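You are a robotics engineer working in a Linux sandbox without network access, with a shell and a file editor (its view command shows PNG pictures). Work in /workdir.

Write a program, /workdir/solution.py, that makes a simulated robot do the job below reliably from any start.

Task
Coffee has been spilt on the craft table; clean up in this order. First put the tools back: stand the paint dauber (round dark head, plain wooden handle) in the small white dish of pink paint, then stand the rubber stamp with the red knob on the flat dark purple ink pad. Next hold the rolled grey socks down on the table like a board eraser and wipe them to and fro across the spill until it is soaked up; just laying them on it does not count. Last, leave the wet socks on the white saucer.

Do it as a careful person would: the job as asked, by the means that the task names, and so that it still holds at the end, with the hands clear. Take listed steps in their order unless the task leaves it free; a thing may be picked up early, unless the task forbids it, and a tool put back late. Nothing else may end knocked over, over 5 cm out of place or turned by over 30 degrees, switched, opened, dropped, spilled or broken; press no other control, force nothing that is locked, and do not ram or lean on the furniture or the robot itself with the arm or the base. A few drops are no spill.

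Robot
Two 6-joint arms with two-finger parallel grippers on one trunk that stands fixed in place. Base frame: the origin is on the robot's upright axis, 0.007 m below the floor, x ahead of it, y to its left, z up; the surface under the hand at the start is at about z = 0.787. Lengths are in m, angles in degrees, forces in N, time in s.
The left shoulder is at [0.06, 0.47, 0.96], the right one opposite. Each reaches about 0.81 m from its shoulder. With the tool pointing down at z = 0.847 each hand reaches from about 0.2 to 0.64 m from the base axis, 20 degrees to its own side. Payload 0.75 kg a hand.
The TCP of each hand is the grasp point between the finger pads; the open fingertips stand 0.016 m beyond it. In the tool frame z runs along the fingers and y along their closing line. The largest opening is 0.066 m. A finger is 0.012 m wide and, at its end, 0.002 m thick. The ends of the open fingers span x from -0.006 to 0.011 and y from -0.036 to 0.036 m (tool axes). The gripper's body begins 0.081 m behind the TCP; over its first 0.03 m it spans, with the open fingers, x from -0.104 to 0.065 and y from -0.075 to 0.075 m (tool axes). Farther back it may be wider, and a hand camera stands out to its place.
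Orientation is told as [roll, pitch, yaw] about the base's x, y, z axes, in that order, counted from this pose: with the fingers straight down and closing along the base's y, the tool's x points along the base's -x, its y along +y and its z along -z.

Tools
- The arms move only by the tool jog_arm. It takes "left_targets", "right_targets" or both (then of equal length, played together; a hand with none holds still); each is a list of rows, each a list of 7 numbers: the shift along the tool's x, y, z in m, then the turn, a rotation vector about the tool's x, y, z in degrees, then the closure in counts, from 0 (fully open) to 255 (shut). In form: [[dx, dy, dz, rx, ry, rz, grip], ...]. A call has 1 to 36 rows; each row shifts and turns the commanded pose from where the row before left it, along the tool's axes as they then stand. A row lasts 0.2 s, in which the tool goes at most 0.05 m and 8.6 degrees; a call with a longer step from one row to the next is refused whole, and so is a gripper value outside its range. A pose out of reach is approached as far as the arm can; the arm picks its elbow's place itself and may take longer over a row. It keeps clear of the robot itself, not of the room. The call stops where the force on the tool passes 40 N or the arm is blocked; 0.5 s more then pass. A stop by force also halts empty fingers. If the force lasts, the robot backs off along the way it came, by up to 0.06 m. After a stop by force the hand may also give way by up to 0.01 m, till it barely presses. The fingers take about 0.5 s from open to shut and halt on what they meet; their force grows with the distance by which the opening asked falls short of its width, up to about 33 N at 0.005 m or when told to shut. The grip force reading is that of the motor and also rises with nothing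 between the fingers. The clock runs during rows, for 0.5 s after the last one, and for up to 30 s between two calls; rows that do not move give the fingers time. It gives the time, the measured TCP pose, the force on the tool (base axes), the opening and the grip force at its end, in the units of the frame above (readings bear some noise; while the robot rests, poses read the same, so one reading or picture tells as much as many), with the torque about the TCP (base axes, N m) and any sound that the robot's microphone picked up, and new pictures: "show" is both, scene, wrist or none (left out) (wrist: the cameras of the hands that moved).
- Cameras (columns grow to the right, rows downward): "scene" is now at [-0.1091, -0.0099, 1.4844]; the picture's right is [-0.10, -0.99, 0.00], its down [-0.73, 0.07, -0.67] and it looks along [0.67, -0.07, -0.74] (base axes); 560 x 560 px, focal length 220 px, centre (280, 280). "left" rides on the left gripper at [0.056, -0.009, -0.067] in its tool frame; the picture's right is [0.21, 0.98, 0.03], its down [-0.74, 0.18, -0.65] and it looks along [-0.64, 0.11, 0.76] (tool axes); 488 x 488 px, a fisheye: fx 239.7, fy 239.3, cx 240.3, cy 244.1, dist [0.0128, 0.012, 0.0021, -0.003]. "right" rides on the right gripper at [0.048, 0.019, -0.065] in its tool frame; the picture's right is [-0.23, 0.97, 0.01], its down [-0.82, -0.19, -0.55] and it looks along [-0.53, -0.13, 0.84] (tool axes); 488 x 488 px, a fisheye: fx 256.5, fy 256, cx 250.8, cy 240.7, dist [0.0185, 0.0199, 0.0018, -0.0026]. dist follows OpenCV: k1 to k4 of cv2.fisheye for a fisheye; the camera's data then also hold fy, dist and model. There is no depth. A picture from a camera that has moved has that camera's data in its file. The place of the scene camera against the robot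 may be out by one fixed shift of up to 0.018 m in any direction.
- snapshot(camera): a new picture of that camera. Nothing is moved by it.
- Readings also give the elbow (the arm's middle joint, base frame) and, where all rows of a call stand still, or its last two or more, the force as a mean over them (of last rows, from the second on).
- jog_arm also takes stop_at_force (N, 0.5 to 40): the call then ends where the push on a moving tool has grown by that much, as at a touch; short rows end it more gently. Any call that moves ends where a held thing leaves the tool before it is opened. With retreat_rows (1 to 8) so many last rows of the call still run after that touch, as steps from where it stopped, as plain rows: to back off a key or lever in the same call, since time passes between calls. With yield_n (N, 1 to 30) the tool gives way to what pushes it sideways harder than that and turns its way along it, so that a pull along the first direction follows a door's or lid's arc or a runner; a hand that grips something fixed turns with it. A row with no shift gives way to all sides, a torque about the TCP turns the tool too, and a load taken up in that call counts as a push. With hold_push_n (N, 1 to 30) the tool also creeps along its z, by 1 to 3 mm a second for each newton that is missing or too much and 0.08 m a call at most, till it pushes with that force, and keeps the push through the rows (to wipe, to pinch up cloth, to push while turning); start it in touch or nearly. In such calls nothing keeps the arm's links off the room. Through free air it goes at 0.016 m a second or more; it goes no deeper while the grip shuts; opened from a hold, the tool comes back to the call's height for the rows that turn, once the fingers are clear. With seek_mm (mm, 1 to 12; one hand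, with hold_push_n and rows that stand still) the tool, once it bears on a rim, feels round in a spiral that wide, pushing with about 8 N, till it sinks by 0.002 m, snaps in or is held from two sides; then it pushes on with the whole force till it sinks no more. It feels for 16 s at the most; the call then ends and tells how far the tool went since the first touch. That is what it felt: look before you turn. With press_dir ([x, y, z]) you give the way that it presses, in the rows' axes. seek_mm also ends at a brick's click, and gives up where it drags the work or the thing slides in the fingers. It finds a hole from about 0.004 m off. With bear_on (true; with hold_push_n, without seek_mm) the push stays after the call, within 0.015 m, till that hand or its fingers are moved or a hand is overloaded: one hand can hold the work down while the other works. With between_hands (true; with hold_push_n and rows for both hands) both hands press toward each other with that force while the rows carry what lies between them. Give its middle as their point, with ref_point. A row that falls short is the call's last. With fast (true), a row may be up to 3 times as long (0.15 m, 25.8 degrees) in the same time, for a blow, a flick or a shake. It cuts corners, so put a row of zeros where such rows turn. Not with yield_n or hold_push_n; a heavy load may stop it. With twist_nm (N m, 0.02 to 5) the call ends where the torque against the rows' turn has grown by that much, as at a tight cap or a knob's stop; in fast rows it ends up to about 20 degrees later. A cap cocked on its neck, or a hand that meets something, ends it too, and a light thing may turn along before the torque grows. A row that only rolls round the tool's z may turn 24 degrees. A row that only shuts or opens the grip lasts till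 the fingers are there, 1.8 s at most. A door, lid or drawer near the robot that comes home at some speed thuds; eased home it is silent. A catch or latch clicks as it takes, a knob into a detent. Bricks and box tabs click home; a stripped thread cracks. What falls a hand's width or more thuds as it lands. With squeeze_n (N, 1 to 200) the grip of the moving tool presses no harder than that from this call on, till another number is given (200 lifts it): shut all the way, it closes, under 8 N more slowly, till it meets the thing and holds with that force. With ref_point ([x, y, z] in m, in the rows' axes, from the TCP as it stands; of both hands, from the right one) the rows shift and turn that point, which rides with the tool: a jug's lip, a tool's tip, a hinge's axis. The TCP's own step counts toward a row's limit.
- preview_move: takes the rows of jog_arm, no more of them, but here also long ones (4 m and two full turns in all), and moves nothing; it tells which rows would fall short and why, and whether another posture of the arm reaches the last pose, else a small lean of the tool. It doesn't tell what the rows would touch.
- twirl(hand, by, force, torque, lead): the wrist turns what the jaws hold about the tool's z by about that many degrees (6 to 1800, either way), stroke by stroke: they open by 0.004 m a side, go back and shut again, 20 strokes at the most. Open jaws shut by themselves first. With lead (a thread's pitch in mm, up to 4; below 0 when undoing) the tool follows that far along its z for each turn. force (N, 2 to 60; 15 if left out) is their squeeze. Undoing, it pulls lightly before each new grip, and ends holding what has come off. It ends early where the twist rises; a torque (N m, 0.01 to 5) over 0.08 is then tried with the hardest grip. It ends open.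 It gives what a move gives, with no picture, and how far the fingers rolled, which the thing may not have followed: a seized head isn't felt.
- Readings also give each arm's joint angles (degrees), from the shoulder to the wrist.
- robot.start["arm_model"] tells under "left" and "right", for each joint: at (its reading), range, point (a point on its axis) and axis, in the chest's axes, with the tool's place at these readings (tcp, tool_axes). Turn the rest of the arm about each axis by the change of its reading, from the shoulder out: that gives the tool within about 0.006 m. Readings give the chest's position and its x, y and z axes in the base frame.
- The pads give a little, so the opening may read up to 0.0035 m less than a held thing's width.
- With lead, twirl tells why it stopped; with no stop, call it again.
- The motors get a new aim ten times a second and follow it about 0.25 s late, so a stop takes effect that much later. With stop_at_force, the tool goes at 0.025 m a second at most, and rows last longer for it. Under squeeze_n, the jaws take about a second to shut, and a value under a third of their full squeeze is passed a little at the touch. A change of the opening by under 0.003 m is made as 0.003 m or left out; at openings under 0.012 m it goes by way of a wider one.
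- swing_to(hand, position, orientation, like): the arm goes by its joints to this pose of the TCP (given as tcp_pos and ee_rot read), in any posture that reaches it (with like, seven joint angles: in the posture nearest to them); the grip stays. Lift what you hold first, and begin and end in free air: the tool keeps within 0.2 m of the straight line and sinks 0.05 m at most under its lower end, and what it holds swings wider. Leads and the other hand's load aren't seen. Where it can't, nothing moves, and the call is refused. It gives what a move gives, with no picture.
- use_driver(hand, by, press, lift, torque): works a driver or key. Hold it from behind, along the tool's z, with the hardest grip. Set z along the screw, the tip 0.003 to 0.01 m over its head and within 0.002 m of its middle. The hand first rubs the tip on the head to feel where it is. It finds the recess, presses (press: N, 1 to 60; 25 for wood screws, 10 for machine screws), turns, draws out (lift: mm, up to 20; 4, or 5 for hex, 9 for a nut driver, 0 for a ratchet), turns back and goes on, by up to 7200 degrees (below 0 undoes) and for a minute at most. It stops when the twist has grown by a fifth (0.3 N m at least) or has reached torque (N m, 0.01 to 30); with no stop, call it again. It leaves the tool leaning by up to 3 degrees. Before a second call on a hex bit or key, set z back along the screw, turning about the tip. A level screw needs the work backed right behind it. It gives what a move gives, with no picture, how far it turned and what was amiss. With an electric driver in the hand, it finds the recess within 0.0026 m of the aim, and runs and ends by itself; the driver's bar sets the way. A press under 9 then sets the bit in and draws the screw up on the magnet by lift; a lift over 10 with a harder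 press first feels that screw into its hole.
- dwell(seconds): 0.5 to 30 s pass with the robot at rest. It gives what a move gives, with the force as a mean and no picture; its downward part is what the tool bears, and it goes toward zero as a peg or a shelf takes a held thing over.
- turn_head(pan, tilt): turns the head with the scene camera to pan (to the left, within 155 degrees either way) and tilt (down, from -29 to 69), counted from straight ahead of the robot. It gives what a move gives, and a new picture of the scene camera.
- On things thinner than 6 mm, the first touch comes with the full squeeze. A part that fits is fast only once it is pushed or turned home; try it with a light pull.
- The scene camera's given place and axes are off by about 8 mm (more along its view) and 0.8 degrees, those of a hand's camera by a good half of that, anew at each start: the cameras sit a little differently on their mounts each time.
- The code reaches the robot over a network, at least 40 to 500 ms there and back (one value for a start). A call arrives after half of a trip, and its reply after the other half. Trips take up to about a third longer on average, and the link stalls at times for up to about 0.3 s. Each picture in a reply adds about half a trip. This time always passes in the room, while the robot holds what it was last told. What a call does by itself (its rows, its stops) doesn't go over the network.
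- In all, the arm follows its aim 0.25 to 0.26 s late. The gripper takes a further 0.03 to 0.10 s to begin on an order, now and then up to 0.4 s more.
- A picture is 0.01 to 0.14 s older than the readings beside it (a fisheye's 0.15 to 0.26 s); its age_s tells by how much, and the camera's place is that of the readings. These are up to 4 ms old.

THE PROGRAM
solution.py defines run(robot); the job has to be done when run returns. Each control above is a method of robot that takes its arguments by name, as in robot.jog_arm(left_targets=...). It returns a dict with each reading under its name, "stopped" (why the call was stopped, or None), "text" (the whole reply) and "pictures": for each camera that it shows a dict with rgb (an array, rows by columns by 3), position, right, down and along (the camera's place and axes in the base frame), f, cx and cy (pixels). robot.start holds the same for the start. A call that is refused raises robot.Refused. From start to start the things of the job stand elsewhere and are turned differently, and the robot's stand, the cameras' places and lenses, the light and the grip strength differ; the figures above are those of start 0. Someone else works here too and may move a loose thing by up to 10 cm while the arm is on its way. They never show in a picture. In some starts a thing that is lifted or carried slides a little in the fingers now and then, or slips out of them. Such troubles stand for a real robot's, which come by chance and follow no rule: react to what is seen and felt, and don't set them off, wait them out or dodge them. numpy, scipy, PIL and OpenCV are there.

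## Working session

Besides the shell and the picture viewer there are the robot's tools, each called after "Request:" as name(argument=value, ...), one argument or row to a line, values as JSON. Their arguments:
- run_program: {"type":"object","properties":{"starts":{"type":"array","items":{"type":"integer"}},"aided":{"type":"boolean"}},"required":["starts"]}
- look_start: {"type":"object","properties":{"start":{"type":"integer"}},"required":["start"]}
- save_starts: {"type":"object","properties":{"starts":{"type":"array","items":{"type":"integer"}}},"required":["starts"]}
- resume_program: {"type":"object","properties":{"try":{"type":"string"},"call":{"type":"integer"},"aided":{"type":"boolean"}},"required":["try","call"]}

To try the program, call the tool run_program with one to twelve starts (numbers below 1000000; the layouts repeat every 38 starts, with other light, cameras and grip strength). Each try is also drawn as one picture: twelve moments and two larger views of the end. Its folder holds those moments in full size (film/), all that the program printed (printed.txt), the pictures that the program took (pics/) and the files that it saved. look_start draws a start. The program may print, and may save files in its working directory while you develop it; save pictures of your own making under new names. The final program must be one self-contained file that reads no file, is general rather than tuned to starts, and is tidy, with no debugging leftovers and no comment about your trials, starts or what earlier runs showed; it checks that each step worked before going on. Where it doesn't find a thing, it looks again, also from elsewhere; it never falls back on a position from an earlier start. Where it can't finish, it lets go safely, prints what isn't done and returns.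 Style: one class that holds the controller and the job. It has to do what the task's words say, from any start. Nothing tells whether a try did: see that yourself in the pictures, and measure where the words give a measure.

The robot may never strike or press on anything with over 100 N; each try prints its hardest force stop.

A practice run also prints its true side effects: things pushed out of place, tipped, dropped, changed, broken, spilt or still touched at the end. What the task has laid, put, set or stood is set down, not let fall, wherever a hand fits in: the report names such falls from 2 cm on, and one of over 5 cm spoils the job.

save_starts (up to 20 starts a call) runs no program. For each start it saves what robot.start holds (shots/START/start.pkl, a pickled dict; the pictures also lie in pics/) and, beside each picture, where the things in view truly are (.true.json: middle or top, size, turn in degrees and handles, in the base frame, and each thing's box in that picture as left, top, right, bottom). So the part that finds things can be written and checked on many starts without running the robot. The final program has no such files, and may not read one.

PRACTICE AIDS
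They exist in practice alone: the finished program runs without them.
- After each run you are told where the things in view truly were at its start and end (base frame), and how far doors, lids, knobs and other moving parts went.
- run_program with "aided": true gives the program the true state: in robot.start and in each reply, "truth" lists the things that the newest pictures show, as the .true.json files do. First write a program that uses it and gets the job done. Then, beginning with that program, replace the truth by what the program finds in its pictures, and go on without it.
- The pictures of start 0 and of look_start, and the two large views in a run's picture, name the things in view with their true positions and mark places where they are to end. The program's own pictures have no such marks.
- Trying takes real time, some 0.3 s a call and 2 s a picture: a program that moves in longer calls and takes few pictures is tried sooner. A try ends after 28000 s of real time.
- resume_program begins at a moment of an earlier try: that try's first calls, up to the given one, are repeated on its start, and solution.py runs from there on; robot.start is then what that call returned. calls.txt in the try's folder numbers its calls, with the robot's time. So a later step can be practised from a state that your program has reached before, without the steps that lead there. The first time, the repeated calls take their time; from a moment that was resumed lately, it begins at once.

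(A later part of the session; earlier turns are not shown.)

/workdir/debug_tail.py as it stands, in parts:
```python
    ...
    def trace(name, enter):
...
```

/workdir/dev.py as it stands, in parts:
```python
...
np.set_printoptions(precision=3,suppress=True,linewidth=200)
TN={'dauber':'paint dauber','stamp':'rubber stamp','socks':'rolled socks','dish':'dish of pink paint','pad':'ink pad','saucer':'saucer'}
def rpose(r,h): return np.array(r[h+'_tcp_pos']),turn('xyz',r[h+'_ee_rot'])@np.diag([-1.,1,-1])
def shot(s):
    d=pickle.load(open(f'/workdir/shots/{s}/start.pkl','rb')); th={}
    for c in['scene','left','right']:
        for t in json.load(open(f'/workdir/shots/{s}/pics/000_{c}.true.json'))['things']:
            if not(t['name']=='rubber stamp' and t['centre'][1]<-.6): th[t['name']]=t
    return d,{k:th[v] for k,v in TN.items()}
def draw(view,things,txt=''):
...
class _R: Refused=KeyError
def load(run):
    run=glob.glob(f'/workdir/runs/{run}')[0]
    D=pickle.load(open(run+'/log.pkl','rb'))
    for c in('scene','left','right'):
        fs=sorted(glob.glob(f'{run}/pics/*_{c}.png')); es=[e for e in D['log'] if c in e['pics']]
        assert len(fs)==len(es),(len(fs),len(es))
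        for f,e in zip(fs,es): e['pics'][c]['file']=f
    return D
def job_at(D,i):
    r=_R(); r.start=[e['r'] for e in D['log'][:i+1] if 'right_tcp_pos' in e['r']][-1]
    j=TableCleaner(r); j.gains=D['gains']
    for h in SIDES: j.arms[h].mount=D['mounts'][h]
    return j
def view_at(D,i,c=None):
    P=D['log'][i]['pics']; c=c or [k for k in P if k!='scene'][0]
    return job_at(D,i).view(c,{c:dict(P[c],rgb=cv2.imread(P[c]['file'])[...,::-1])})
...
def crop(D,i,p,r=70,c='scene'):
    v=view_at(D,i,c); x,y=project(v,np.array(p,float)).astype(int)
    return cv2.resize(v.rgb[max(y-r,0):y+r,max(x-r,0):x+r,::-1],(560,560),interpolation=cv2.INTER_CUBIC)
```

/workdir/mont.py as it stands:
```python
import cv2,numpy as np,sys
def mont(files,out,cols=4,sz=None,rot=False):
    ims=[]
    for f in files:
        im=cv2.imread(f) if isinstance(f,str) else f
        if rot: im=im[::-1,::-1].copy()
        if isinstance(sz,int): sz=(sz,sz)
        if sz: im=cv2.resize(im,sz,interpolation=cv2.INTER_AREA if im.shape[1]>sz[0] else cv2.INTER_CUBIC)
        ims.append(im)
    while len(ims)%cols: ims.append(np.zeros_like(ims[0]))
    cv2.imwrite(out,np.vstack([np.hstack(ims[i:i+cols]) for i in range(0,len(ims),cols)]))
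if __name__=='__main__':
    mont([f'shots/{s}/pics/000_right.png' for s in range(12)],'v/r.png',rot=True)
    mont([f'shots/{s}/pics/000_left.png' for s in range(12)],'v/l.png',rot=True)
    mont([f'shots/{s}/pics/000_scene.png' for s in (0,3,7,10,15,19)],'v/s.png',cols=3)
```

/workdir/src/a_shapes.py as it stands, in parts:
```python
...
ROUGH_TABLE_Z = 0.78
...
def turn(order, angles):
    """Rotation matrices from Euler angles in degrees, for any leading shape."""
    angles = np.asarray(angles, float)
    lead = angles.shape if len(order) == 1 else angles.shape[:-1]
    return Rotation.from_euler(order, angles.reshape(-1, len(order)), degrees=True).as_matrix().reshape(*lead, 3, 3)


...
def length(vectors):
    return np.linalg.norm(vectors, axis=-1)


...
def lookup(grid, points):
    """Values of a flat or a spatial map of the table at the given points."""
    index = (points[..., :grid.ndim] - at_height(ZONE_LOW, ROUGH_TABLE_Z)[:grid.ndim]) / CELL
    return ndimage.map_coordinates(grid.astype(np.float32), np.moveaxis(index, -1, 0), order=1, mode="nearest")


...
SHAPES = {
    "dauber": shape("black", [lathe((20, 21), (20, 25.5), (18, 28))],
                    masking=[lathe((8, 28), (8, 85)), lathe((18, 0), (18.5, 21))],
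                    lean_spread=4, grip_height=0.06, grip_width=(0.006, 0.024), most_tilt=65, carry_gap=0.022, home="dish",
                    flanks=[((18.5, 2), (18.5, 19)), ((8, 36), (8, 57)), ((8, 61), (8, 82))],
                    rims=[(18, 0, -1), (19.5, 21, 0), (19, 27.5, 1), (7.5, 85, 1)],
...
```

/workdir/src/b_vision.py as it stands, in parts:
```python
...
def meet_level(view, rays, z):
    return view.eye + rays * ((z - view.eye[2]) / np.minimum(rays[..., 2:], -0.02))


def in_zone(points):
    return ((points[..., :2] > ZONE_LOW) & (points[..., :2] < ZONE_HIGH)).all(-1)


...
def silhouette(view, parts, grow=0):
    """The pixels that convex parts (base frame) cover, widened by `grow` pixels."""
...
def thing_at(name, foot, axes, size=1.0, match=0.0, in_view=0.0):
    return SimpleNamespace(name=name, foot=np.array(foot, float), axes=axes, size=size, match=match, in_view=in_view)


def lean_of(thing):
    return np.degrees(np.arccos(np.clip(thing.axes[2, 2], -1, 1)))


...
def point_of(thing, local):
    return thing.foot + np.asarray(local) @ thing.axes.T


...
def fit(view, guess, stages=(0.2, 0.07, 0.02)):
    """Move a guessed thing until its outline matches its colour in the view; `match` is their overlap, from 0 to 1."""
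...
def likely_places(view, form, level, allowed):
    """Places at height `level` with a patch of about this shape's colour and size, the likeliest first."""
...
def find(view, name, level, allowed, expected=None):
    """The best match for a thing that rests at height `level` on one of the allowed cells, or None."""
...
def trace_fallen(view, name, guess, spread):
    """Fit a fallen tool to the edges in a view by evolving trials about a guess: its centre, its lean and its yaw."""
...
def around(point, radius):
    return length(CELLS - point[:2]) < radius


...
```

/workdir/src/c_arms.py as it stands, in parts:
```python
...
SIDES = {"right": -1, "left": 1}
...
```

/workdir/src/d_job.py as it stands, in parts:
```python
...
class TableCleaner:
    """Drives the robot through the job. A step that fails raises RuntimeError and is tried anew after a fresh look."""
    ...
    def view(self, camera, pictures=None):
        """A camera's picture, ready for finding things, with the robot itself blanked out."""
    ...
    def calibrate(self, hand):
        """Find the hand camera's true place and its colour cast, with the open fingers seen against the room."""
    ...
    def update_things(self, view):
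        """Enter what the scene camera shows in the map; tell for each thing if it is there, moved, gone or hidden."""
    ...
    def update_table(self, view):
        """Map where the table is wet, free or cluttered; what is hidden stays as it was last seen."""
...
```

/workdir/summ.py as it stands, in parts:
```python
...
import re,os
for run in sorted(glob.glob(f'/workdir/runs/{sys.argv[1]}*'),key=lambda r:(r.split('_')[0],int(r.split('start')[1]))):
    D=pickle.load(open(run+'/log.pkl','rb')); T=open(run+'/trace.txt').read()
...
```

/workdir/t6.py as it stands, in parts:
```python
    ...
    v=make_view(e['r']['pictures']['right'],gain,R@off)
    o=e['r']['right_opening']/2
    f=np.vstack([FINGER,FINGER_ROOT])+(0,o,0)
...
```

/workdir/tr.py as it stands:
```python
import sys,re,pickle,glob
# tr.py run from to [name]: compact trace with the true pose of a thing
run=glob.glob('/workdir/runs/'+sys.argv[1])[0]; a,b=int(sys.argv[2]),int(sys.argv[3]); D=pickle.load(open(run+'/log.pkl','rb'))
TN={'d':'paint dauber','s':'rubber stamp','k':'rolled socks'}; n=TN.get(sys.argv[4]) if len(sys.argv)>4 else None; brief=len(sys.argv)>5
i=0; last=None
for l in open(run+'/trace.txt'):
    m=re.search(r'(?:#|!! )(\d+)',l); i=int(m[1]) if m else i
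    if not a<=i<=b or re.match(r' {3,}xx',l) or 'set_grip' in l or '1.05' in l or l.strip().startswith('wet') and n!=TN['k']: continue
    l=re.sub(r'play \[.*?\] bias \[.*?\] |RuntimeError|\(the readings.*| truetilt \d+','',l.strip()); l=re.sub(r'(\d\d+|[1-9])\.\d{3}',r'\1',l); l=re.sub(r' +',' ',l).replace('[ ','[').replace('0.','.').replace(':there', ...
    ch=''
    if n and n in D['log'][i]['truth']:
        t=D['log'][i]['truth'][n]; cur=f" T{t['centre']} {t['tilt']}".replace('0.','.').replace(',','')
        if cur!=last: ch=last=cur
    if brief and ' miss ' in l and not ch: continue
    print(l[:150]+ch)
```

View /workdir/v/a.png

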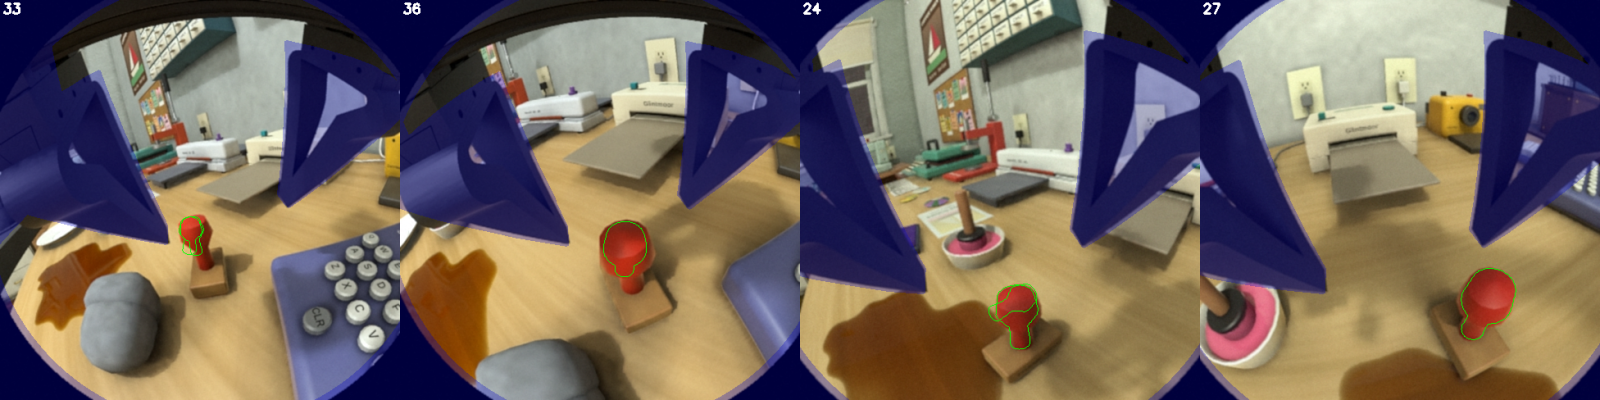

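Request:
save_starts(
  starts=[38,39,40,41,42,43,44,45,46,47,48,49,50,51,52,53,54,55,56,57],
)

```text
shots/38: start.pkl, pics/000_scene.true.json, pics/000_right.true.json, pics/000_left.true.json
shots/39: start.pkl, pics/000_scene.true.json, pics/000_right.true.json, pics/000_left.true.json
shots/40: start.pkl, pics/000_scene.true.json, pics/000_right.true.json, pics/000_left.true.json
shots/41: start.pkl, pics/000_scene.true.json, pics/000_right.true.json, pics/000_left.true.json
shots/42: start.pkl, pics/000_scene.true.json, pics/000_right.true.json, pics/000_left.true.json
shots/43: start.pkl, pics/000_scene.true.json, pics/000_right.true.json, pics/000_left.true.json
shots/44: start.pkl, pics/000_scene.true.json, pics/000_right.true.json, pics/000_left.true.json
shots/45: start.pkl, pics/000_scene.true.json, pics/000_right.true.json, pics/000_left.true.json
shots/46: start.pkl, pics/000_scene.true.json, pics/000_right.true.json, pics/000_left.true.json
shots/47: start.pkl, pics/000_scene.true.json, pics/000_right.true.json, pics/000_left.true.json
shots/48: start.pkl, pics/000_scene.true.json, pics/000_right.true.json, pics/000_left.true.json
shots/49: start.pkl, pics/000_scene.true.json, pics/000_right.true.json, pics/000_left.true.json
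shots/50: start.pkl, pics/000_scene.true.json, pics/000_right.true.json, pics/000_left.true.json
shots/51: start.pkl, pics/000_scene.true.json, pics/000_right.true.json, pics/000_left.true.json
shots/52: start.pkl, pics/000_scene.true.json, pics/000_right.true.json, pics/000_left.true.json
shots/53: start.pkl, pics/000_scene.true.json, pics/000_right.true.json, pics/000_left.true.json
shots/54: start.pkl, pics/000_scene.true.json, pics/000_right.true.json, pics/000_left.true.json
shots/55: start.pkl, pics/000_scene.true.json, pics/000_right.true.json, pics/000_left.true.json
shots/56: start.pkl, pics/000_scene.true.json, pics/000_right.true.json, pics/000_left.true.json
shots/57: start.pkl, pics/000_scene.true.json, pics/000_right.true.json, pics/000_left.true.json
```

Request:
save_starts(
  starts=[76,77,78,79,80,81,82,83,84,85,86,87,88,89,90,91,92,93,94,95],
)

```text
shots/76: start.pkl, pics/000_scene.true.json, pics/000_right.true.json, pics/000_left.true.json
shots/77: start.pkl, pics/000_scene.true.json, pics/000_right.true.json, pics/000_left.true.json
shots/78: start.pkl, pics/000_scene.true.json, pics/000_right.true.json, pics/000_left.true.json
shots/79: start.pkl, pics/000_scene.true.json, pics/000_right.true.json, pics/000_left.true.json
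shots/80: start.pkl, pics/000_scene.true.json, pics/000_right.true.json, pics/000_left.true.json
shots/81: start.pkl, pics/000_scene.true.json, pics/000_right.true.json, pics/000_left.true.json
shots/82: start.pkl, pics/000_scene.true.json, pics/000_right.true.json, pics/000_left.true.json
shots/83: start.pkl, pics/000_scene.true.json, pics/000_right.true.json, pics/000_left.true.json
shots/84: start.pkl, pics/000_scene.true.json, pics/000_right.true.json, pics/000_left.true.json
shots/85: start.pkl, pics/000_scene.true.json, pics/000_right.true.json, pics/000_left.true.json
shots/86: start.pkl, pics/000_scene.true.json, pics/000_right.true.json, pics/000_left.true.json
shots/87: start.pkl, pics/000_scene.true.json, pics/000_right.true.json, pics/000_left.true.json
shots/88: start.pkl, pics/000_scene.true.json, pics/000_right.true.json, pics/000_left.true.json
shots/89: start.pkl, pics/000_scene.true.json, pics/000_right.true.json, pics/000_left.true.json
shots/90: start.pkl, pics/000_scene.true.json, pics/000_right.true.json, pics/000_left.true.json
shots/91: start.pkl, pics/000_scene.true.json, pics/000_right.true.json, pics/000_left.true.json
shots/92: start.pkl, pics/000_scene.true.json, pics/000_right.true.json, pics/000_left.true.json
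shots/93: start.pkl, pics/000_scene.true.json, pics/000_right.true.json, pics/000_left.true.json
shots/94: start.pkl, pics/000_scene.true.json, pics/000_right.true.json, pics/000_left.true.json
shots/95: start.pkl, pics/000_scene.true.json, pics/000_right.true.json, pics/000_left.true.json
```

```bash
cd /workdir && python3 tr.py 008_start51 70 110 k b | cut -c1-170 | head -50
```

```text
#70 r to [.352 .068 .84 61.63 21] miss [2.7 1. .4] F20 op .0376 T[.359 .066 .831] 4
#71 r to [.352 .068 .836 61.63 21] miss [.5 -1.4 -2.3] F6 op .0376 T[.357 .063 .825] 4
#72 r to [.352 .068 .832 61.63 21] miss [.4 -1.4 -2.2] F5 op .0376 T[.357 .064 .821] 4
#73 r to [.352 .068 .828 61.63 21] miss [.4 -.9 -1.4] F6 op .0376 T[.358 .064 .817] 4
#74 r to [.352 .068 .824 61.63 21] miss [.7 -.6 -1. ] F6 op .0376 T[.358 .064 .814] 4
#75 r to [.352 .068 .82 61.63 21] miss [1.1 .4 1.4] F8 op .0376 T[.358 .065 .812] 4
#76 r to [.352 .068 .816 61.63 21] miss [1. .7 2.9] F10 op .0376 T[.358 .066 .81] 3
#77 r to [.352 .068 .812 61.63 21] miss [1.3 1.7 6.8] F11 op .0376 T[.359 .066 .81] 3
#78 r to [.353 .07 .819 61.63 21] miss [.3 .2 -.5] F22 op .0376 T[.359 .067 .81] 3
#78 t191.1 > let_go
#80 r to [.343 .051 .884 61.63 21] miss [.9 1.5 -2.8] F23 op .0657 T[.349 .063 .807] 5
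#80 t195.2 > survey
#82 scene dau:.94 sta:.84 soc:gone dis:hidden pad:hidden sau:.73
wet 0 of 1085
#82 t20.5 > search_with_hands socks
#85 t211.9 > pick socks
#85 plan_pick = (left [.332 .102 .805 -115 15. ])
#86 scene dau:.91 sta:hidden soc:hidden dis:hidden pad:hidden sau:hidden
xx pick ('the socks may have moved')
#86 t218.7 > survey
#88 scene dau:.89 sta:.82 soc:gone dis:hidden pad:hidden sau:.73
wet 0 of 1085
#88 t225.7 > search_with_hands socks
#91 t236.6 > pick socks
#91 plan_pick = (left [.332 .102 .805 -116.18 15. ])
#92 scene dau:.91 sta:hidden soc:hidden dis:hidden pad:hidden sau:hidden
#92 sight = <socks [.349 .096 .799] m.85 v1.00 lean 0 yaw 66 err [. 33. 2.]>
#93 sight_again = <socks [.355 .101 .803] m.75 v1.00 lean 0 yaw 58 err [6. 38. 24.]>
#94 sight_again = <socks [.358 .094 .802] m.81 v1.00 lean 0 yaw 59 err [9. 31. 23.]>
#95 l to [.357 .092 .832 -121 15. ] miss [-.1 2.5 -.4] F7 op .066 T[.343 .062 .807] 7
#95 sight_again = <socks [.365 .102 .799] m.70 v.97 lean 0 yaw 52 err [22. 4. 21.]>
#96 t251.5 > wipe T[.34 .064 .806] 6
#96 t251.5 > deliver
#97 l to [.356 .093 .885 -121 15. ] miss [. -2. -3.1] F10 op .0383 T[.341 .063 .857] 2
#98 l to [.372 .048 .872 -54.13 15.15 ] miss [-.1 2. .5] F5 op .0383 T[.384 .021 .847] 5
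#98 scene dau:hidden sta:hidden dis:hidden pad:hidden sau:hidden
#98 t258.1 > lower_to_touch left [.372 .048 .837 -54.13 15.15 ]
#99 l to [.372 .048 .864 -54.13 15.15 ] miss [1.1 .5 1.2] F6 op .0383 T[.385 .02 .84] 5
#100 l to [.372 .048 .86 -54.13 15.15 ] miss [.4 -.5 .3] F7 op .0383 T[.385 .019 .836] 5
#101 l to [.372 .048 .856 -54.13 15.15 ] miss [.1 -.5 .2] F8 op .0383 T[.385 .019 .831] 5
#102 l to [.372 .048 .852 -54.13 15.15 ] miss [.4 -.5 .9] F7 op .0383 T[.385 .019 .828] 5
#103 l to [.372 .048 .848 -54.13 15.15 ] miss [-.3 .1 .1] F6 op .0383 T[.384 .019 .823] 5
#104 l to [.372 .048 .844 -54.13 15.15 ] miss [-.8 .4 .4] F6 op .0383 T[.384 .02 .819] 5
#105 l to [.372 .048 .84 -54.13 15.15 ] miss [.2 -1.1 2.1] F8 op .0383 T[.385 .018 .817] 5
#106 l to [.372 .048 .836 -54.13 15.15 ] miss [.7 -1.4 3.3] F8 op .0383 T[.385 .018 .815] 5
#107 l to [.372 .048 .832 -54.13 15.15 ] miss [.7 -1.4 3.3] F9 op .0383 T[.386 .018 .811] 5
#108 l to [.372 .048 .828 -54.13 15.15 ] miss [.3 -.8 4.7] F10 op .0383 T[.385 .018 .808] 5
#109 l to [.372 .048 .824 -54.13 15.15 ] miss [1.6 -2.4 8.2] F11 op .0383 T[.386 .016 .808] 5
#110 t27.6 > let_go
```

```bash
cd /workdir && cat > t14.py <<'E'
from dev import *
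import re
ims=[];ims2=[]
for run in ('008_start51','008_start5','008_start7','008_start19','008_start0','008_start14'):
    D=load(run); T=open(f'runs/{run}/trace.txt').read()
    m=re.search(r'#(\d+) scene.*soc:gone',T) or list(re.finditer(r'#(\d+) scene',T))[-1]; i=int(m[1])
    p=D['log'][i]['truth']['rolled socks']['centre']
    ims.append(crop(D,i,p,35))
    v=view_at(D,i,'scene'); 
    k=[j for j in range(i,0,-1) if any(h in D['log'][j]['pics'] for h in SIDES)][0]
    ims2.append(draw(view_at(D,k),[],run+f' {k}'))
mont(ims+ims2,'v/a.png',6,266)
E
python3 t14.py
```

```text
(no output)
```

View /workdir/v/a.png

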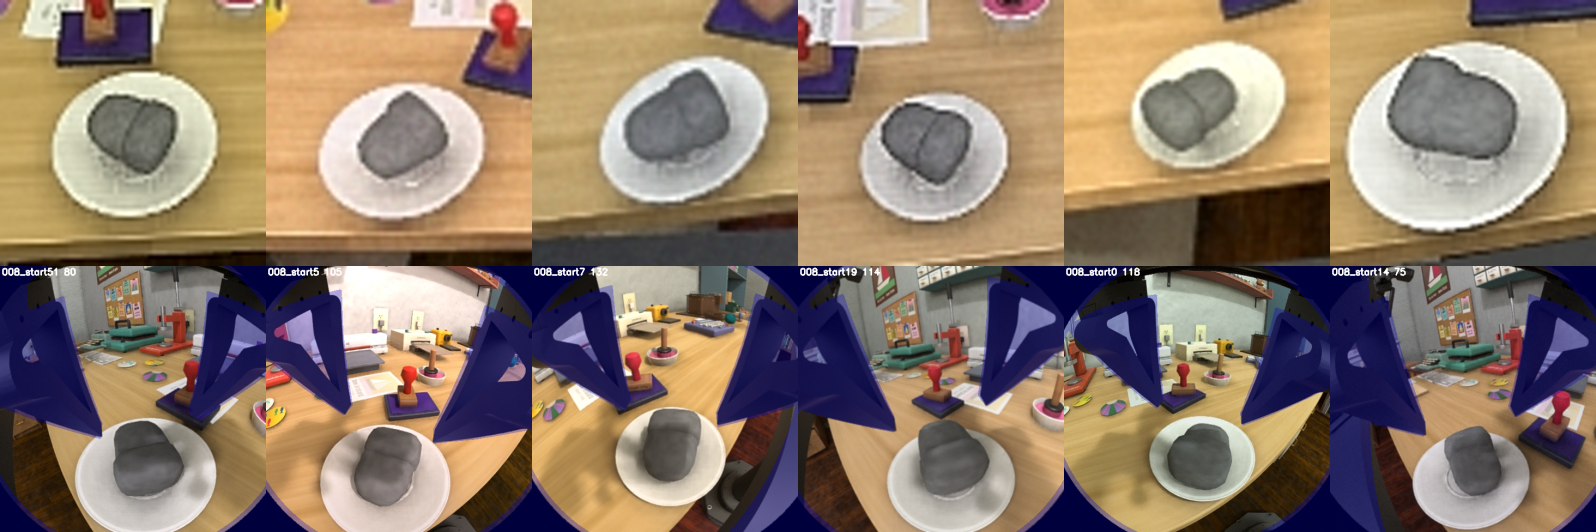

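```bash
cd /workdir && nproc && cat > t15.py <<'E'
from dev import *
from multiprocessing import Pool
import os
S=sorted(int(s) for s in os.listdir('shots'))
def one(s):
    d,th=shot(s); r=_R(); r.start=d; j=TableCleaner(r); out=[]
    for h in SIDES: j.calibrate(h)
    for c in ('scene','left','right'):
        v=j.view(c,d['pictures'])
        if c=='scene':
            st=j.update_things(v); j.update_table(v); v=j.view(c,d['pictures'])
            off=np.median([j.things[n].foot[:2]-th[n]['centre'][:2] for n in j.things],0)
            inner=ndimage.binary_erosion(j.spill,iterations=4)
        z=th['pad']['foot_top_z'][0]
        def stats(m):
            m=m&~v.hidden
            return np.array([np.percentile(x[m],[10,50,90]) for x in (v.hue,v.sat,v.value)]) if m.sum()>3 else None
        P=meet_level(v,v.rays,ROUGH_TABLE_Z if c=='scene' else z)
        if c!='scene': P[...,:2]+=off
        near=(length(P-v.eye)<.45)|(c=='scene')
        out.append((s,c,'coffee',1,0,stats((lookup(inner,P)>.9)&near&in_zone(P))))
        out.append((s,c,'wood',1,0,stats((lookup(ndimage.binary_erosion(j.free&~j.spill,iterations=5),P)>.9)&near&in_zone(P))))
        for n,T in th.items():
            if c=='scene':
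                t=j.things.get(n)
                if t is None: out.append((s,c,n,0,1,None)); continue
                e=length(t.foot[:2]-off-T['centre'][:2])
            else:
                g=thing_at(n,[*T['centre'][:2],T['foot_top_z'][0]],turn('z',T['yaw']+90*(n=='socks')))
                if length(g.foot-v.eye)>.45: continue
                t=find(v,n,z,around(g.foot,.05),g) or fit(v,g); e=length(t.foot-g.foot)
                if t.in_view<.9: continue
            F=SHAPES[n]; m=silhouette(v,[point_of(t,p*t.size) for p in F.coloured])
            if n=='dauber': m&=~silhouette(v,[point_of(t,F.masking[0])],1*(c!='scene'))
            if n=='dish': m&=silhouette(v,[point_of(t,F.window)])
            out.append((s,c,n,t.match,e,stats(ndimage.binary_erosion(m,iterations=1+(c!='scene' and n!='dauber')))))
    return out
from dev import _R
if __name__=='__main__':
    R=sum(Pool(os.cpu_count()).map(one,S),[]); pickle.dump(R,open('v/stats.pkl','wb'))
    for kind in ('scene','hand'):
        for n in ['wood','coffee',*SHAPES]:
            X=[r for r in R if r[2]==n and (r[1]=='scene')==(kind=='scene')]; A=np.array([r[5] for r in X if r[5] is not None])
            print(kind,n,len(X),' | '.join(f"{A[:,k,0].min():.2f} {A[:,k,1].min():.2f}..{np.median(A[:,k,1]):.2f}..{A[:,k,1].max():.2f} {A[:,k,2].max():.2f}" for k in range(3)),'\n      low',[(r[0],r[1][0],round(float(r[3]),2),int(r[4]*1000)) for r in sorted(X,key=lambda r:r[3]) if r[3]<.8 or r[4]>.04][:8])
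E
time OMP_NUM_THREADS=1 python3 t15.py
```

```text
2
scene wood 60 27.93 28.80..33.98..39.28 44.02 | 0.33 0.36..0.45..0.51 0.55 | 0.74 0.93..1.01..1.04 1.13 
      low []
scene coffee 60 10.73 12.73..21.41..30.29 32.43 | 0.56 0.58..0.74..0.99 1.00 | 0.43 0.47..0.61..0.71 0.75 
      low []
scene dauber 60 4.63 17.59..33.97..45.17 56.02 | 0.14 0.29..0.49..0.79 0.88 | 0.12 0.17..0.26..0.47 0.56 
      low [(11, 's', 0.0, 1000), (93, 's', 0.0, 1000), (55, 's', 0.78, 0)]
scene stamp 60 -8.09 -3.83..3.30..10.29 14.81 | 0.61 0.67..0.76..0.82 0.87 | 0.48 0.57..0.85..1.00 1.22 
      low [(0, 's', 0.0, 1000), (1, 's', 0.0, 1000), (11, 's', 0.0, 1000), (14, 's', 0.0, 1000), (15, 's', 0.0, 1000), (16, 's', 0.0, 1000), (17, 's', 0.0, 1000), (19, 's', 0.0, 1000)]
scene socks 60 -154.40 -136.75..-116.63..35.83 134.58 | 0.01 0.02..0.05..0.17 0.42 | 0.34 0.48..0.72..0.95 1.11 
      low [(9, 's', 0.0, 1000), (19, 's', 0.0, 1000), (92, 's', 0.0, 1000), (1, 's', 0.77, 795), (14, 's', 0.79, 15), (54, 's', 0.85, 726)]
scene dish 60 -36.91 -34.46..-24.15..-14.87 6.52 | 0.24 0.34..0.52..0.58 0.61 | 0.83 1.00..1.12..1.28 1.33 
      low [(0, 's', 0.0, 1000), (9, 's', 0.0, 1000), (12, 's', 0.0, 1000), (13, 's', 0.0, 1000), (17, 's', 0.0, 1000), (18, 's', 0.0, 1000), (43, 's', 0.0, 1000), (50, 's', 0.0, 1000)]
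scene pad 60 -107.04 -105.07..-101.51..-98.25 -96.29 | 0.49 0.56..0.61..0.65 0.69 | 0.38 0.40..0.55..0.66 0.69 
      low [(0, 's', 0.0, 1000), (6, 's', 0.0, 1000), (8, 's', 0.0, 1000), (9, 's', 0.0, 1000), (12, 's', 0.0, 1000), (13, 's', 0.0, 1000), (17, 's', 0.0, 1000), (38, 's', 0.0, 1000)]
scene saucer 60 -171.40 -167.72..-102.90..152.82 153.05 | 0.00 0.01..0.04..0.15 0.17 | 1.06 1.08..1.25..1.37 1.44 
      low []
hand wood 120 9.53 26.61..33.61..57.16 58.58 | 0.20 0.31..0.41..0.49 0.70 | 0.18 0.79..1.02..1.08 1.23 
      low []
hand coffee 120 7.94 10.29..23.51..32.48 35.93 | 0.37 0.59..0.78..1.00 1.00 | 0.42 0.47..0.61..0.72 1.05 
      low []
hand dauber 37 -65.50 -12.71..23.67..33.57 45.58 | 0.02 0.06..0.13..0.27 0.44 | 0.16 0.19..0.25..0.37 0.47 
      low []
hand stamp 31 -11.72 -9.77..-0.53..7.18 9.64 | 0.58 0.67..0.74..0.81 0.83 | 0.50 0.63..0.80..1.07 1.19 
      low [(15, 'r', 0.94, 42), (2, 'r', 0.95, 45)]
hand socks 44 -159.40 -139.56..-121.65..4.59 30.86 | 0.01 0.02..0.05..0.08 0.15 | 0.33 0.43..0.65..0.80 0.89 
      low []
hand dish 20 -32.89 -32.14..-23.87..-19.43 -15.65 | 0.45 0.49..0.56..0.59 0.63 | 0.82 0.95..1.07..1.21 1.26 
      low [(90, 'l', 0.99, 50), (14, 'l', 0.99, 44)]
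hand pad 51 -107.38 -106.55..-102.08..-98.87 -97.89 | 0.51 0.55..0.61..0.65 0.69 | 0.33 0.36..0.50..0.69 0.75 
      low [(38, 'l', 0.98, 40), (90, 'l', 0.99, 44)]
hand saucer 61 -175.99 -164.46..-108.95..175.35 177.98 | 0.00 0.01..0.05..0.15 0.15 | 1.00 1.01..1.19..1.33 1.40 
      low [(9, 'l', 0.95, 40), (90, 'l', 0.99, 43)]
real	1m39.044s
user	3m4.533s
sys	0m1.173s
```

```bash
cd /workdir && python3 tr.py 008_start7 4 32 d b | cut -c1-150 | grep -v "scene\| l to.*op .01.* T\|^<"; cat > t14.py <<'E'
from dev import *
for run,n in (('008_start19','saucer'),('008_start0','dish of pink paint'),('008_start51','saucer')):
    D=load(run); last=None; k=0
    for i,e in enumerate(D['log']):
        t=e['truth'].get(n)
        if not t: continue
        c=(*t['centre'],t['yaw'])
        if last and (length(np.subtract(c,last)[:3])>.0015 or abs(c[3]-last[3])>1) and k<4: print(run,i,last,'->',c,e['r'].get('right_tcp_pos'),e['r'].get('right_opening'),e['truth']['rolled socks']['centre'],e['truth']['paint dauber']['centre']); k+=1
        last=c
E
python3 t14.py; python3 tr.py 008_start19 100 116 k | cut -c1-150 | grep -v "scene"
```

```text
#4 r to [.496 -.119 .94 38 8. ] miss [-1. -5.4 -1.6] F6 op .066 T[.531 -.057 .82] 0
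#4 sight = <dauber [.526 -.047 .781] m.94 v.61 lean 4 yaw 1 err [-5. 1. 3.]>
#4 plan_pick = (left [.528 -.052 .837 -62 4. ])
#5 sight = <dauber [.533 -.064 .787] m.96 v1.00 lean 4 yaw -36 err [2. -7. 9.]>
xx pick ('the place is further off than planned')
#5 t2.8 > survey
#8 t31.0 > pick dauber
#8 plan_pick = (right [.529 -.045 .837 38 25. ])
#9 sight = <dauber [.53 -.052 .779] m.98 v1.00 lean 2 yaw -7 err [-1. 5. 1.]>
#10 sight_again = <dauber [.531 -.054 .781] m.97 v1.00 lean 3 yaw -7 err [-. 3. 3.]>
#11 sight_again = <dauber [.532 -.056 .781] m.97 v1.00 lean 3 yaw -6 err [1. 1. 3.]>
#12 t45.5 > deliver T[.533 -.058 .821] 3
#13 r to [.537 -.055 .865 38 25. ] miss [.7 -.5 -6.5] F10 op .0141 T[.534 -.058 .845] 4
#14 r to [.379 -.134 .854 43 23] miss [1.7 1. 3.7] F9 op .0139 T[.377 -.136 .844] 3
#14 held <dauber [.38 -.136 .804] m.00 v.00 lean 1 yaw -10 err [3. -. 4.]> tilt 24 [.025 -.001 .048]
#14 t51.4 > lower_to_touch right [.375 -.131 .833 43 23.77 ]
#15 r to [.375 -.131 .847 43 23.77 ] miss [1.4 .3 3.3] F6 op .0139 T[.372 -.135 .837] 3
#16 r to [.375 -.131 .843 43 23.77 ] miss [-1.3 -.7 -.3] F7 op .0139 T[.369 -.136 .83] 3
#17 r to [.375 -.131 .839 43 23.77 ] miss [-1.5 -.7 -.3] F7 op .0139 T[.369 -.136 .826] 3
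#18 r to [.375 -.131 .835 43 23.77 ] miss [-1.7 -.9 . ] F7 op .0139 T[.368 -.136 .822] 3
#19 r to [.375 -.131 .831 43 23.77 ] miss [-1.2 -.4 3.2] F12 op .0139 T[.369 -.135 .821] 3
#20 r to [.375 -.131 .827 43 23.77 ] miss [.4 -. 7.2] F16 op .0139 T[.37 -.135 .821] 3
#21 r to [.375 -.131 .835 43 23.77 ] miss [-.8 -.8 -.7] F7 op .014 T[.37 -.136 .821] 2
#21 t59.9 > let_go
#23 r to [.358 -.147 .904 43 23.77 ] miss [-1.8 1.5 1.8] F17 op .066 T[.371 -.137 .82] 0
#23 t65.1 > survey
#25 t69.1 > pick dauber
#25 plan_pick = (left [.368 -.149 .842 -61 4. ])
#26 sight = <dauber [.365 -.145 .782] m.95 v1.00 lean 6 yaw -9 err [-6. -8. 4.]>
#27 sight_again = <dauber [.366 -.143 .781] m.95 v1.00 lean 5 yaw -4 err [-5. -6. 3.]>
#28 sight_again = <dauber [.368 -.143 .781] m.96 v1.00 lean 6 yaw -6 err [-3. -6. 3.]>
#29 sight_again = <dauber [.366 -.143 .782] m.96 v1.00 lean 5 yaw -21 err [-5. -6. 4.]>
#30 sight_again = <dauber [.367 -.143 .782] m.95 v1.00 lean 6 yaw -25 err [-4. -6. 4.]>
#31 sight_again = <dauber [.368 -.141 .78 ] m.93 v1.00 lean 6 yaw -23 err [-3. -4. 2.]>
#32 t89.9 > deliver T[.369 -.137 .821] 2
008_start19 95 (0.379, 0.085, 0.79, 100.0) -> (0.374, 0.094, 0.79, 85.0) [0.4635, -0.089, 0.8125] 0.0382 [0.462, -0.079, 0.806] [0.576, 0.027, 0.828]
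008_start19 109 (0.374, 0.094, 0.79, 85.0) -> (0.374, 0.095, 0.792, 85.0) [0.3771, 0.1012, 0.8261] 0.038 [0.374, 0.112, 0.821] [0.576, 0.027, 0.828]
008_start19 110 (0.374, 0.095, 0.792, 85.0) -> (0.374, 0.096, 0.794, 85.0) [0.3771, 0.1008, 0.8238] 0.038 [0.374, 0.111, 0.818] [0.576, 0.027, 0.828]
008_start19 113 (0.375, 0.097, 0.794, 85.0) -> (0.373, 0.095, 0.79, 84.0) [0.3765, 0.1021, 0.821] 0.066 [0.376, 0.103, 0.816] [0.576, 0.027, 0.828]
008_start0 83 (0.568, 0.022, 0.799, 50.0) -> (0.571, 0.025, 0.799, 55.0) [0.5546, -0.06, 0.8286] 0.0372 [0.551, -0.059, 0.812] [0.57, 0.021, 0.835]
008_start51 76 (0.347, 0.062, 0.784, -106.0) -> (0.348, 0.062, 0.787, -105.0) [0.3527, 0.0687, 0.8192] 0.0376 [0.358, 0.066, 0.81] [0.552, -0.046, 0.82]
008_start51 79 (0.348, 0.063, 0.786, -105.0) -> (0.347, 0.061, 0.783, -105.0) [0.3521, 0.0684, 0.8138] 0.066 [0.349, 0.063, 0.807] [0.552, -0.046, 0.82]
008_start51 106 (0.347, 0.06, 0.784, -106.0) -> (0.348, 0.06, 0.786, -106.0) [0.3288, -0.4682, 1.0572] 0.0657 [0.385, 0.018, 0.815] [0.552, -0.046, 0.82]
008_start51 107 (0.348, 0.06, 0.786, -106.0) -> (0.349, 0.059, 0.788, -107.0) [0.3288, -0.4682, 1.0572] 0.0657 [0.386, 0.018, 0.811] [0.552, -0.046, 0.82]
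#100 r to [.406 -.382 .847 -34 26] miss [5.4 6.6 7.2] F17 op .038 T[.415 -.369 .847] 2
wet 0 of 1114
#101 t247.7 > deliver
#103 r to [.377 .099 .852 61 26] miss [2.1 -6.2 -6.6] F9 op .038 T[.377 .103 .84] 3
#103 t256.9 > lower_to_touch right [.377 .099 .817 61 26]
#104 r to [.377 .099 .844 61 26] miss [2.7 1.1 -1.2] F31 op .038 T[.377 .11 .838] 3
#105 r to [.377 .099 .84 61 26] miss [-.8 .4 -2.4] F11 op .038 T[.374 .11 .833] 3
#106 r to [.377 .099 .836 61 26] miss [-1.4 .1 -1.7] F5 op .038 T[.373 .109 .829] 3
#107 r to [.377 .099 .832 61 26] miss [-1. .7 -1.6] F5 op .038 T[.374 .11 .825] 3
#108 r to [.377 .099 .828 61 26] miss [-.8 1.1 -. ] F6 op .038 T[.374 .111 .823] 3
#109 r to [.377 .099 .824 61 26] miss [-.3 2.1 1.7] F11 op .038 T[.374 .112 .821] 2
#110 r to [.377 .099 .82 61 26] miss [-.3 1.7 3.4] F7 op .038 T[.374 .111 .818] 2
#111 r to [.377 .099 .816 61 26] miss [-. 2.4 7.2] F29 op .038 T[.374 .112 .818] 2
#112 r to [.377 .102 .824 61 26] miss [.3 .7 .2] F29 op .038 T[.375 .113 .818] 2
#112 t265.9 > let_go
#114 r to [.365 .08 .891 61 26] miss [.1 2.5 -3.4] F30 op .066 T[.375 .103 .816] 7
#114 t269.8 > survey
wet 0 of 1114
mounts {'right': array([. , -.004, .002]), 'left': array([-.005, -.001, .01 ])} cpu 22100196 time 275.4
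```

```bash
cd /workdir && cat > jumps.py <<'E'
from dev import *
import os
for run in sorted(glob.glob(f'runs/{sys.argv[1]}*')):
    if not os.path.exists(run+'/log.pkl'): continue
    L=pickle.load(open(run+'/log.pkl','rb'))['log']; out=[]
    for n,N in TN.items():
        for i in range(1,len(L)):
            a,b=L[i-1]['truth'].get(N),L[i]['truth'].get(N)
            if a and b and length(np.subtract(a['centre'],b['centre']))>.012:
                r=[e['r'] for e in L[:i+1] if 'right_tcp_pos' in e['r']][-1]
                if not any(length(np.subtract(r[h+'_tcp_pos'],b['centre']))<.06 and .005<r[h+'_opening']<.06 for h in SIDES): out.append((n,i,a['centre'],b['centre']))
    print(run[5:],out[:3])
E
python3 jumps.py 00[3458]
cat > t14.py <<'E'
from dev import *
# standing versus fallen, for both truths
def both(v,n,level,c):
    form=SHAPES[n]; al=around(c,.1); s=find(v,n,level,al)
    f=max([trace_fallen(v,n,np.r_[p[:2],level+.022,80,0],(0.025,0.025,0.008,28,180)) for p in likely_places(v,form,level+.027-form.centre[2],al)[:2]],key=lambda t:t.match,default=None)
    return (f"S m{s.match:.2f} dz{(s.foot[2]-level)*1000:.0f} L{lean_of(s):.0f} sz{s.size:.2f}" if s else 'S none')+(f" F m{f.match:.2f} h{(point_of(f,form.centre)[2]-level)*1000:.0f} L{lean_of(f):.0f}" if f else '')
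for run in ('006_start0','006_start3','006_start5','007_start3','008_start5','008_start16'):
    D=load(run); k=0
    for i,e in enumerate(D['log']):
        for h in SIDES:
            T=e['truth'].get('rubber stamp')
            if i and T and h in e['pics'] and .06<length(np.array(T['centre'])-e['r'][h+'_tcp_pos'])<.17 and e['r'][h+'_opening']>.06 and (T['tilt']>25 or run>'008') and k<5:
                k+=1; print(run,i,T['tilt'],both(view_at(D,i,h),'stamp',e['truth']['ink pad']['foot_top_z'][0],np.array(T['centre'])))
E
python3 t14.py
```

```text
007_start3 100 92 S m0.76 dz-12 L18 sz0.99 F m0.99 h22 L82
007_start3 102 92 S m0.69 dz-30 L11 sz0.99 F m0.99 h21 L100
007_start3 105 92 S m0.74 dz-37 L21 sz0.99 F m0.99 h19 L104
007_start3 106 92 S m0.78 dz-38 L26 sz0.99 F m0.98 h18 L102
007_start3 107 92 S m0.78 dz-41 L22 sz0.99 F m0.98 h20 L100
008_start5 4 0 S m0.88 dz-12 L16 sz0.99 F m0.95 h24 L82
008_start5 5 0 S m0.73 dz-8 L3 sz1.00 F m0.96 h17 L105
008_start5 6 0 S m0.72 dz-24 L12 sz0.99 F m0.64 h17 L50
008_start5 7 0 S none
008_start5 8 0 S none
008_start16 10 0 S m0.96 dz5 L6 sz1.00 F m0.92 h22 L79
008_start16 15 0 S m0.92 dz4 L2 sz1.00 F m0.96 h3 L88
008_start16 16 0 S none
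008_start16 33 0 S m0.65 dz-26 L9 sz0.99 F m0.88 h24 L84
008_start16 39 0 S m0.69 dz-26 L10 sz0.99 F m0.88 h28 L87Traceback (most recent call last):
  File "/workdir/jumps.py", line 5, in <module>
    L=pickle.load(open(run+'/log.pkl','rb'))['log']; out=[]
      ~~~~~~~~~~~~~~~~~~~~~~~~~~~~~~~~~~~~~~^^^^^^^
TypeError: list indices must be integers or slices, not str
```

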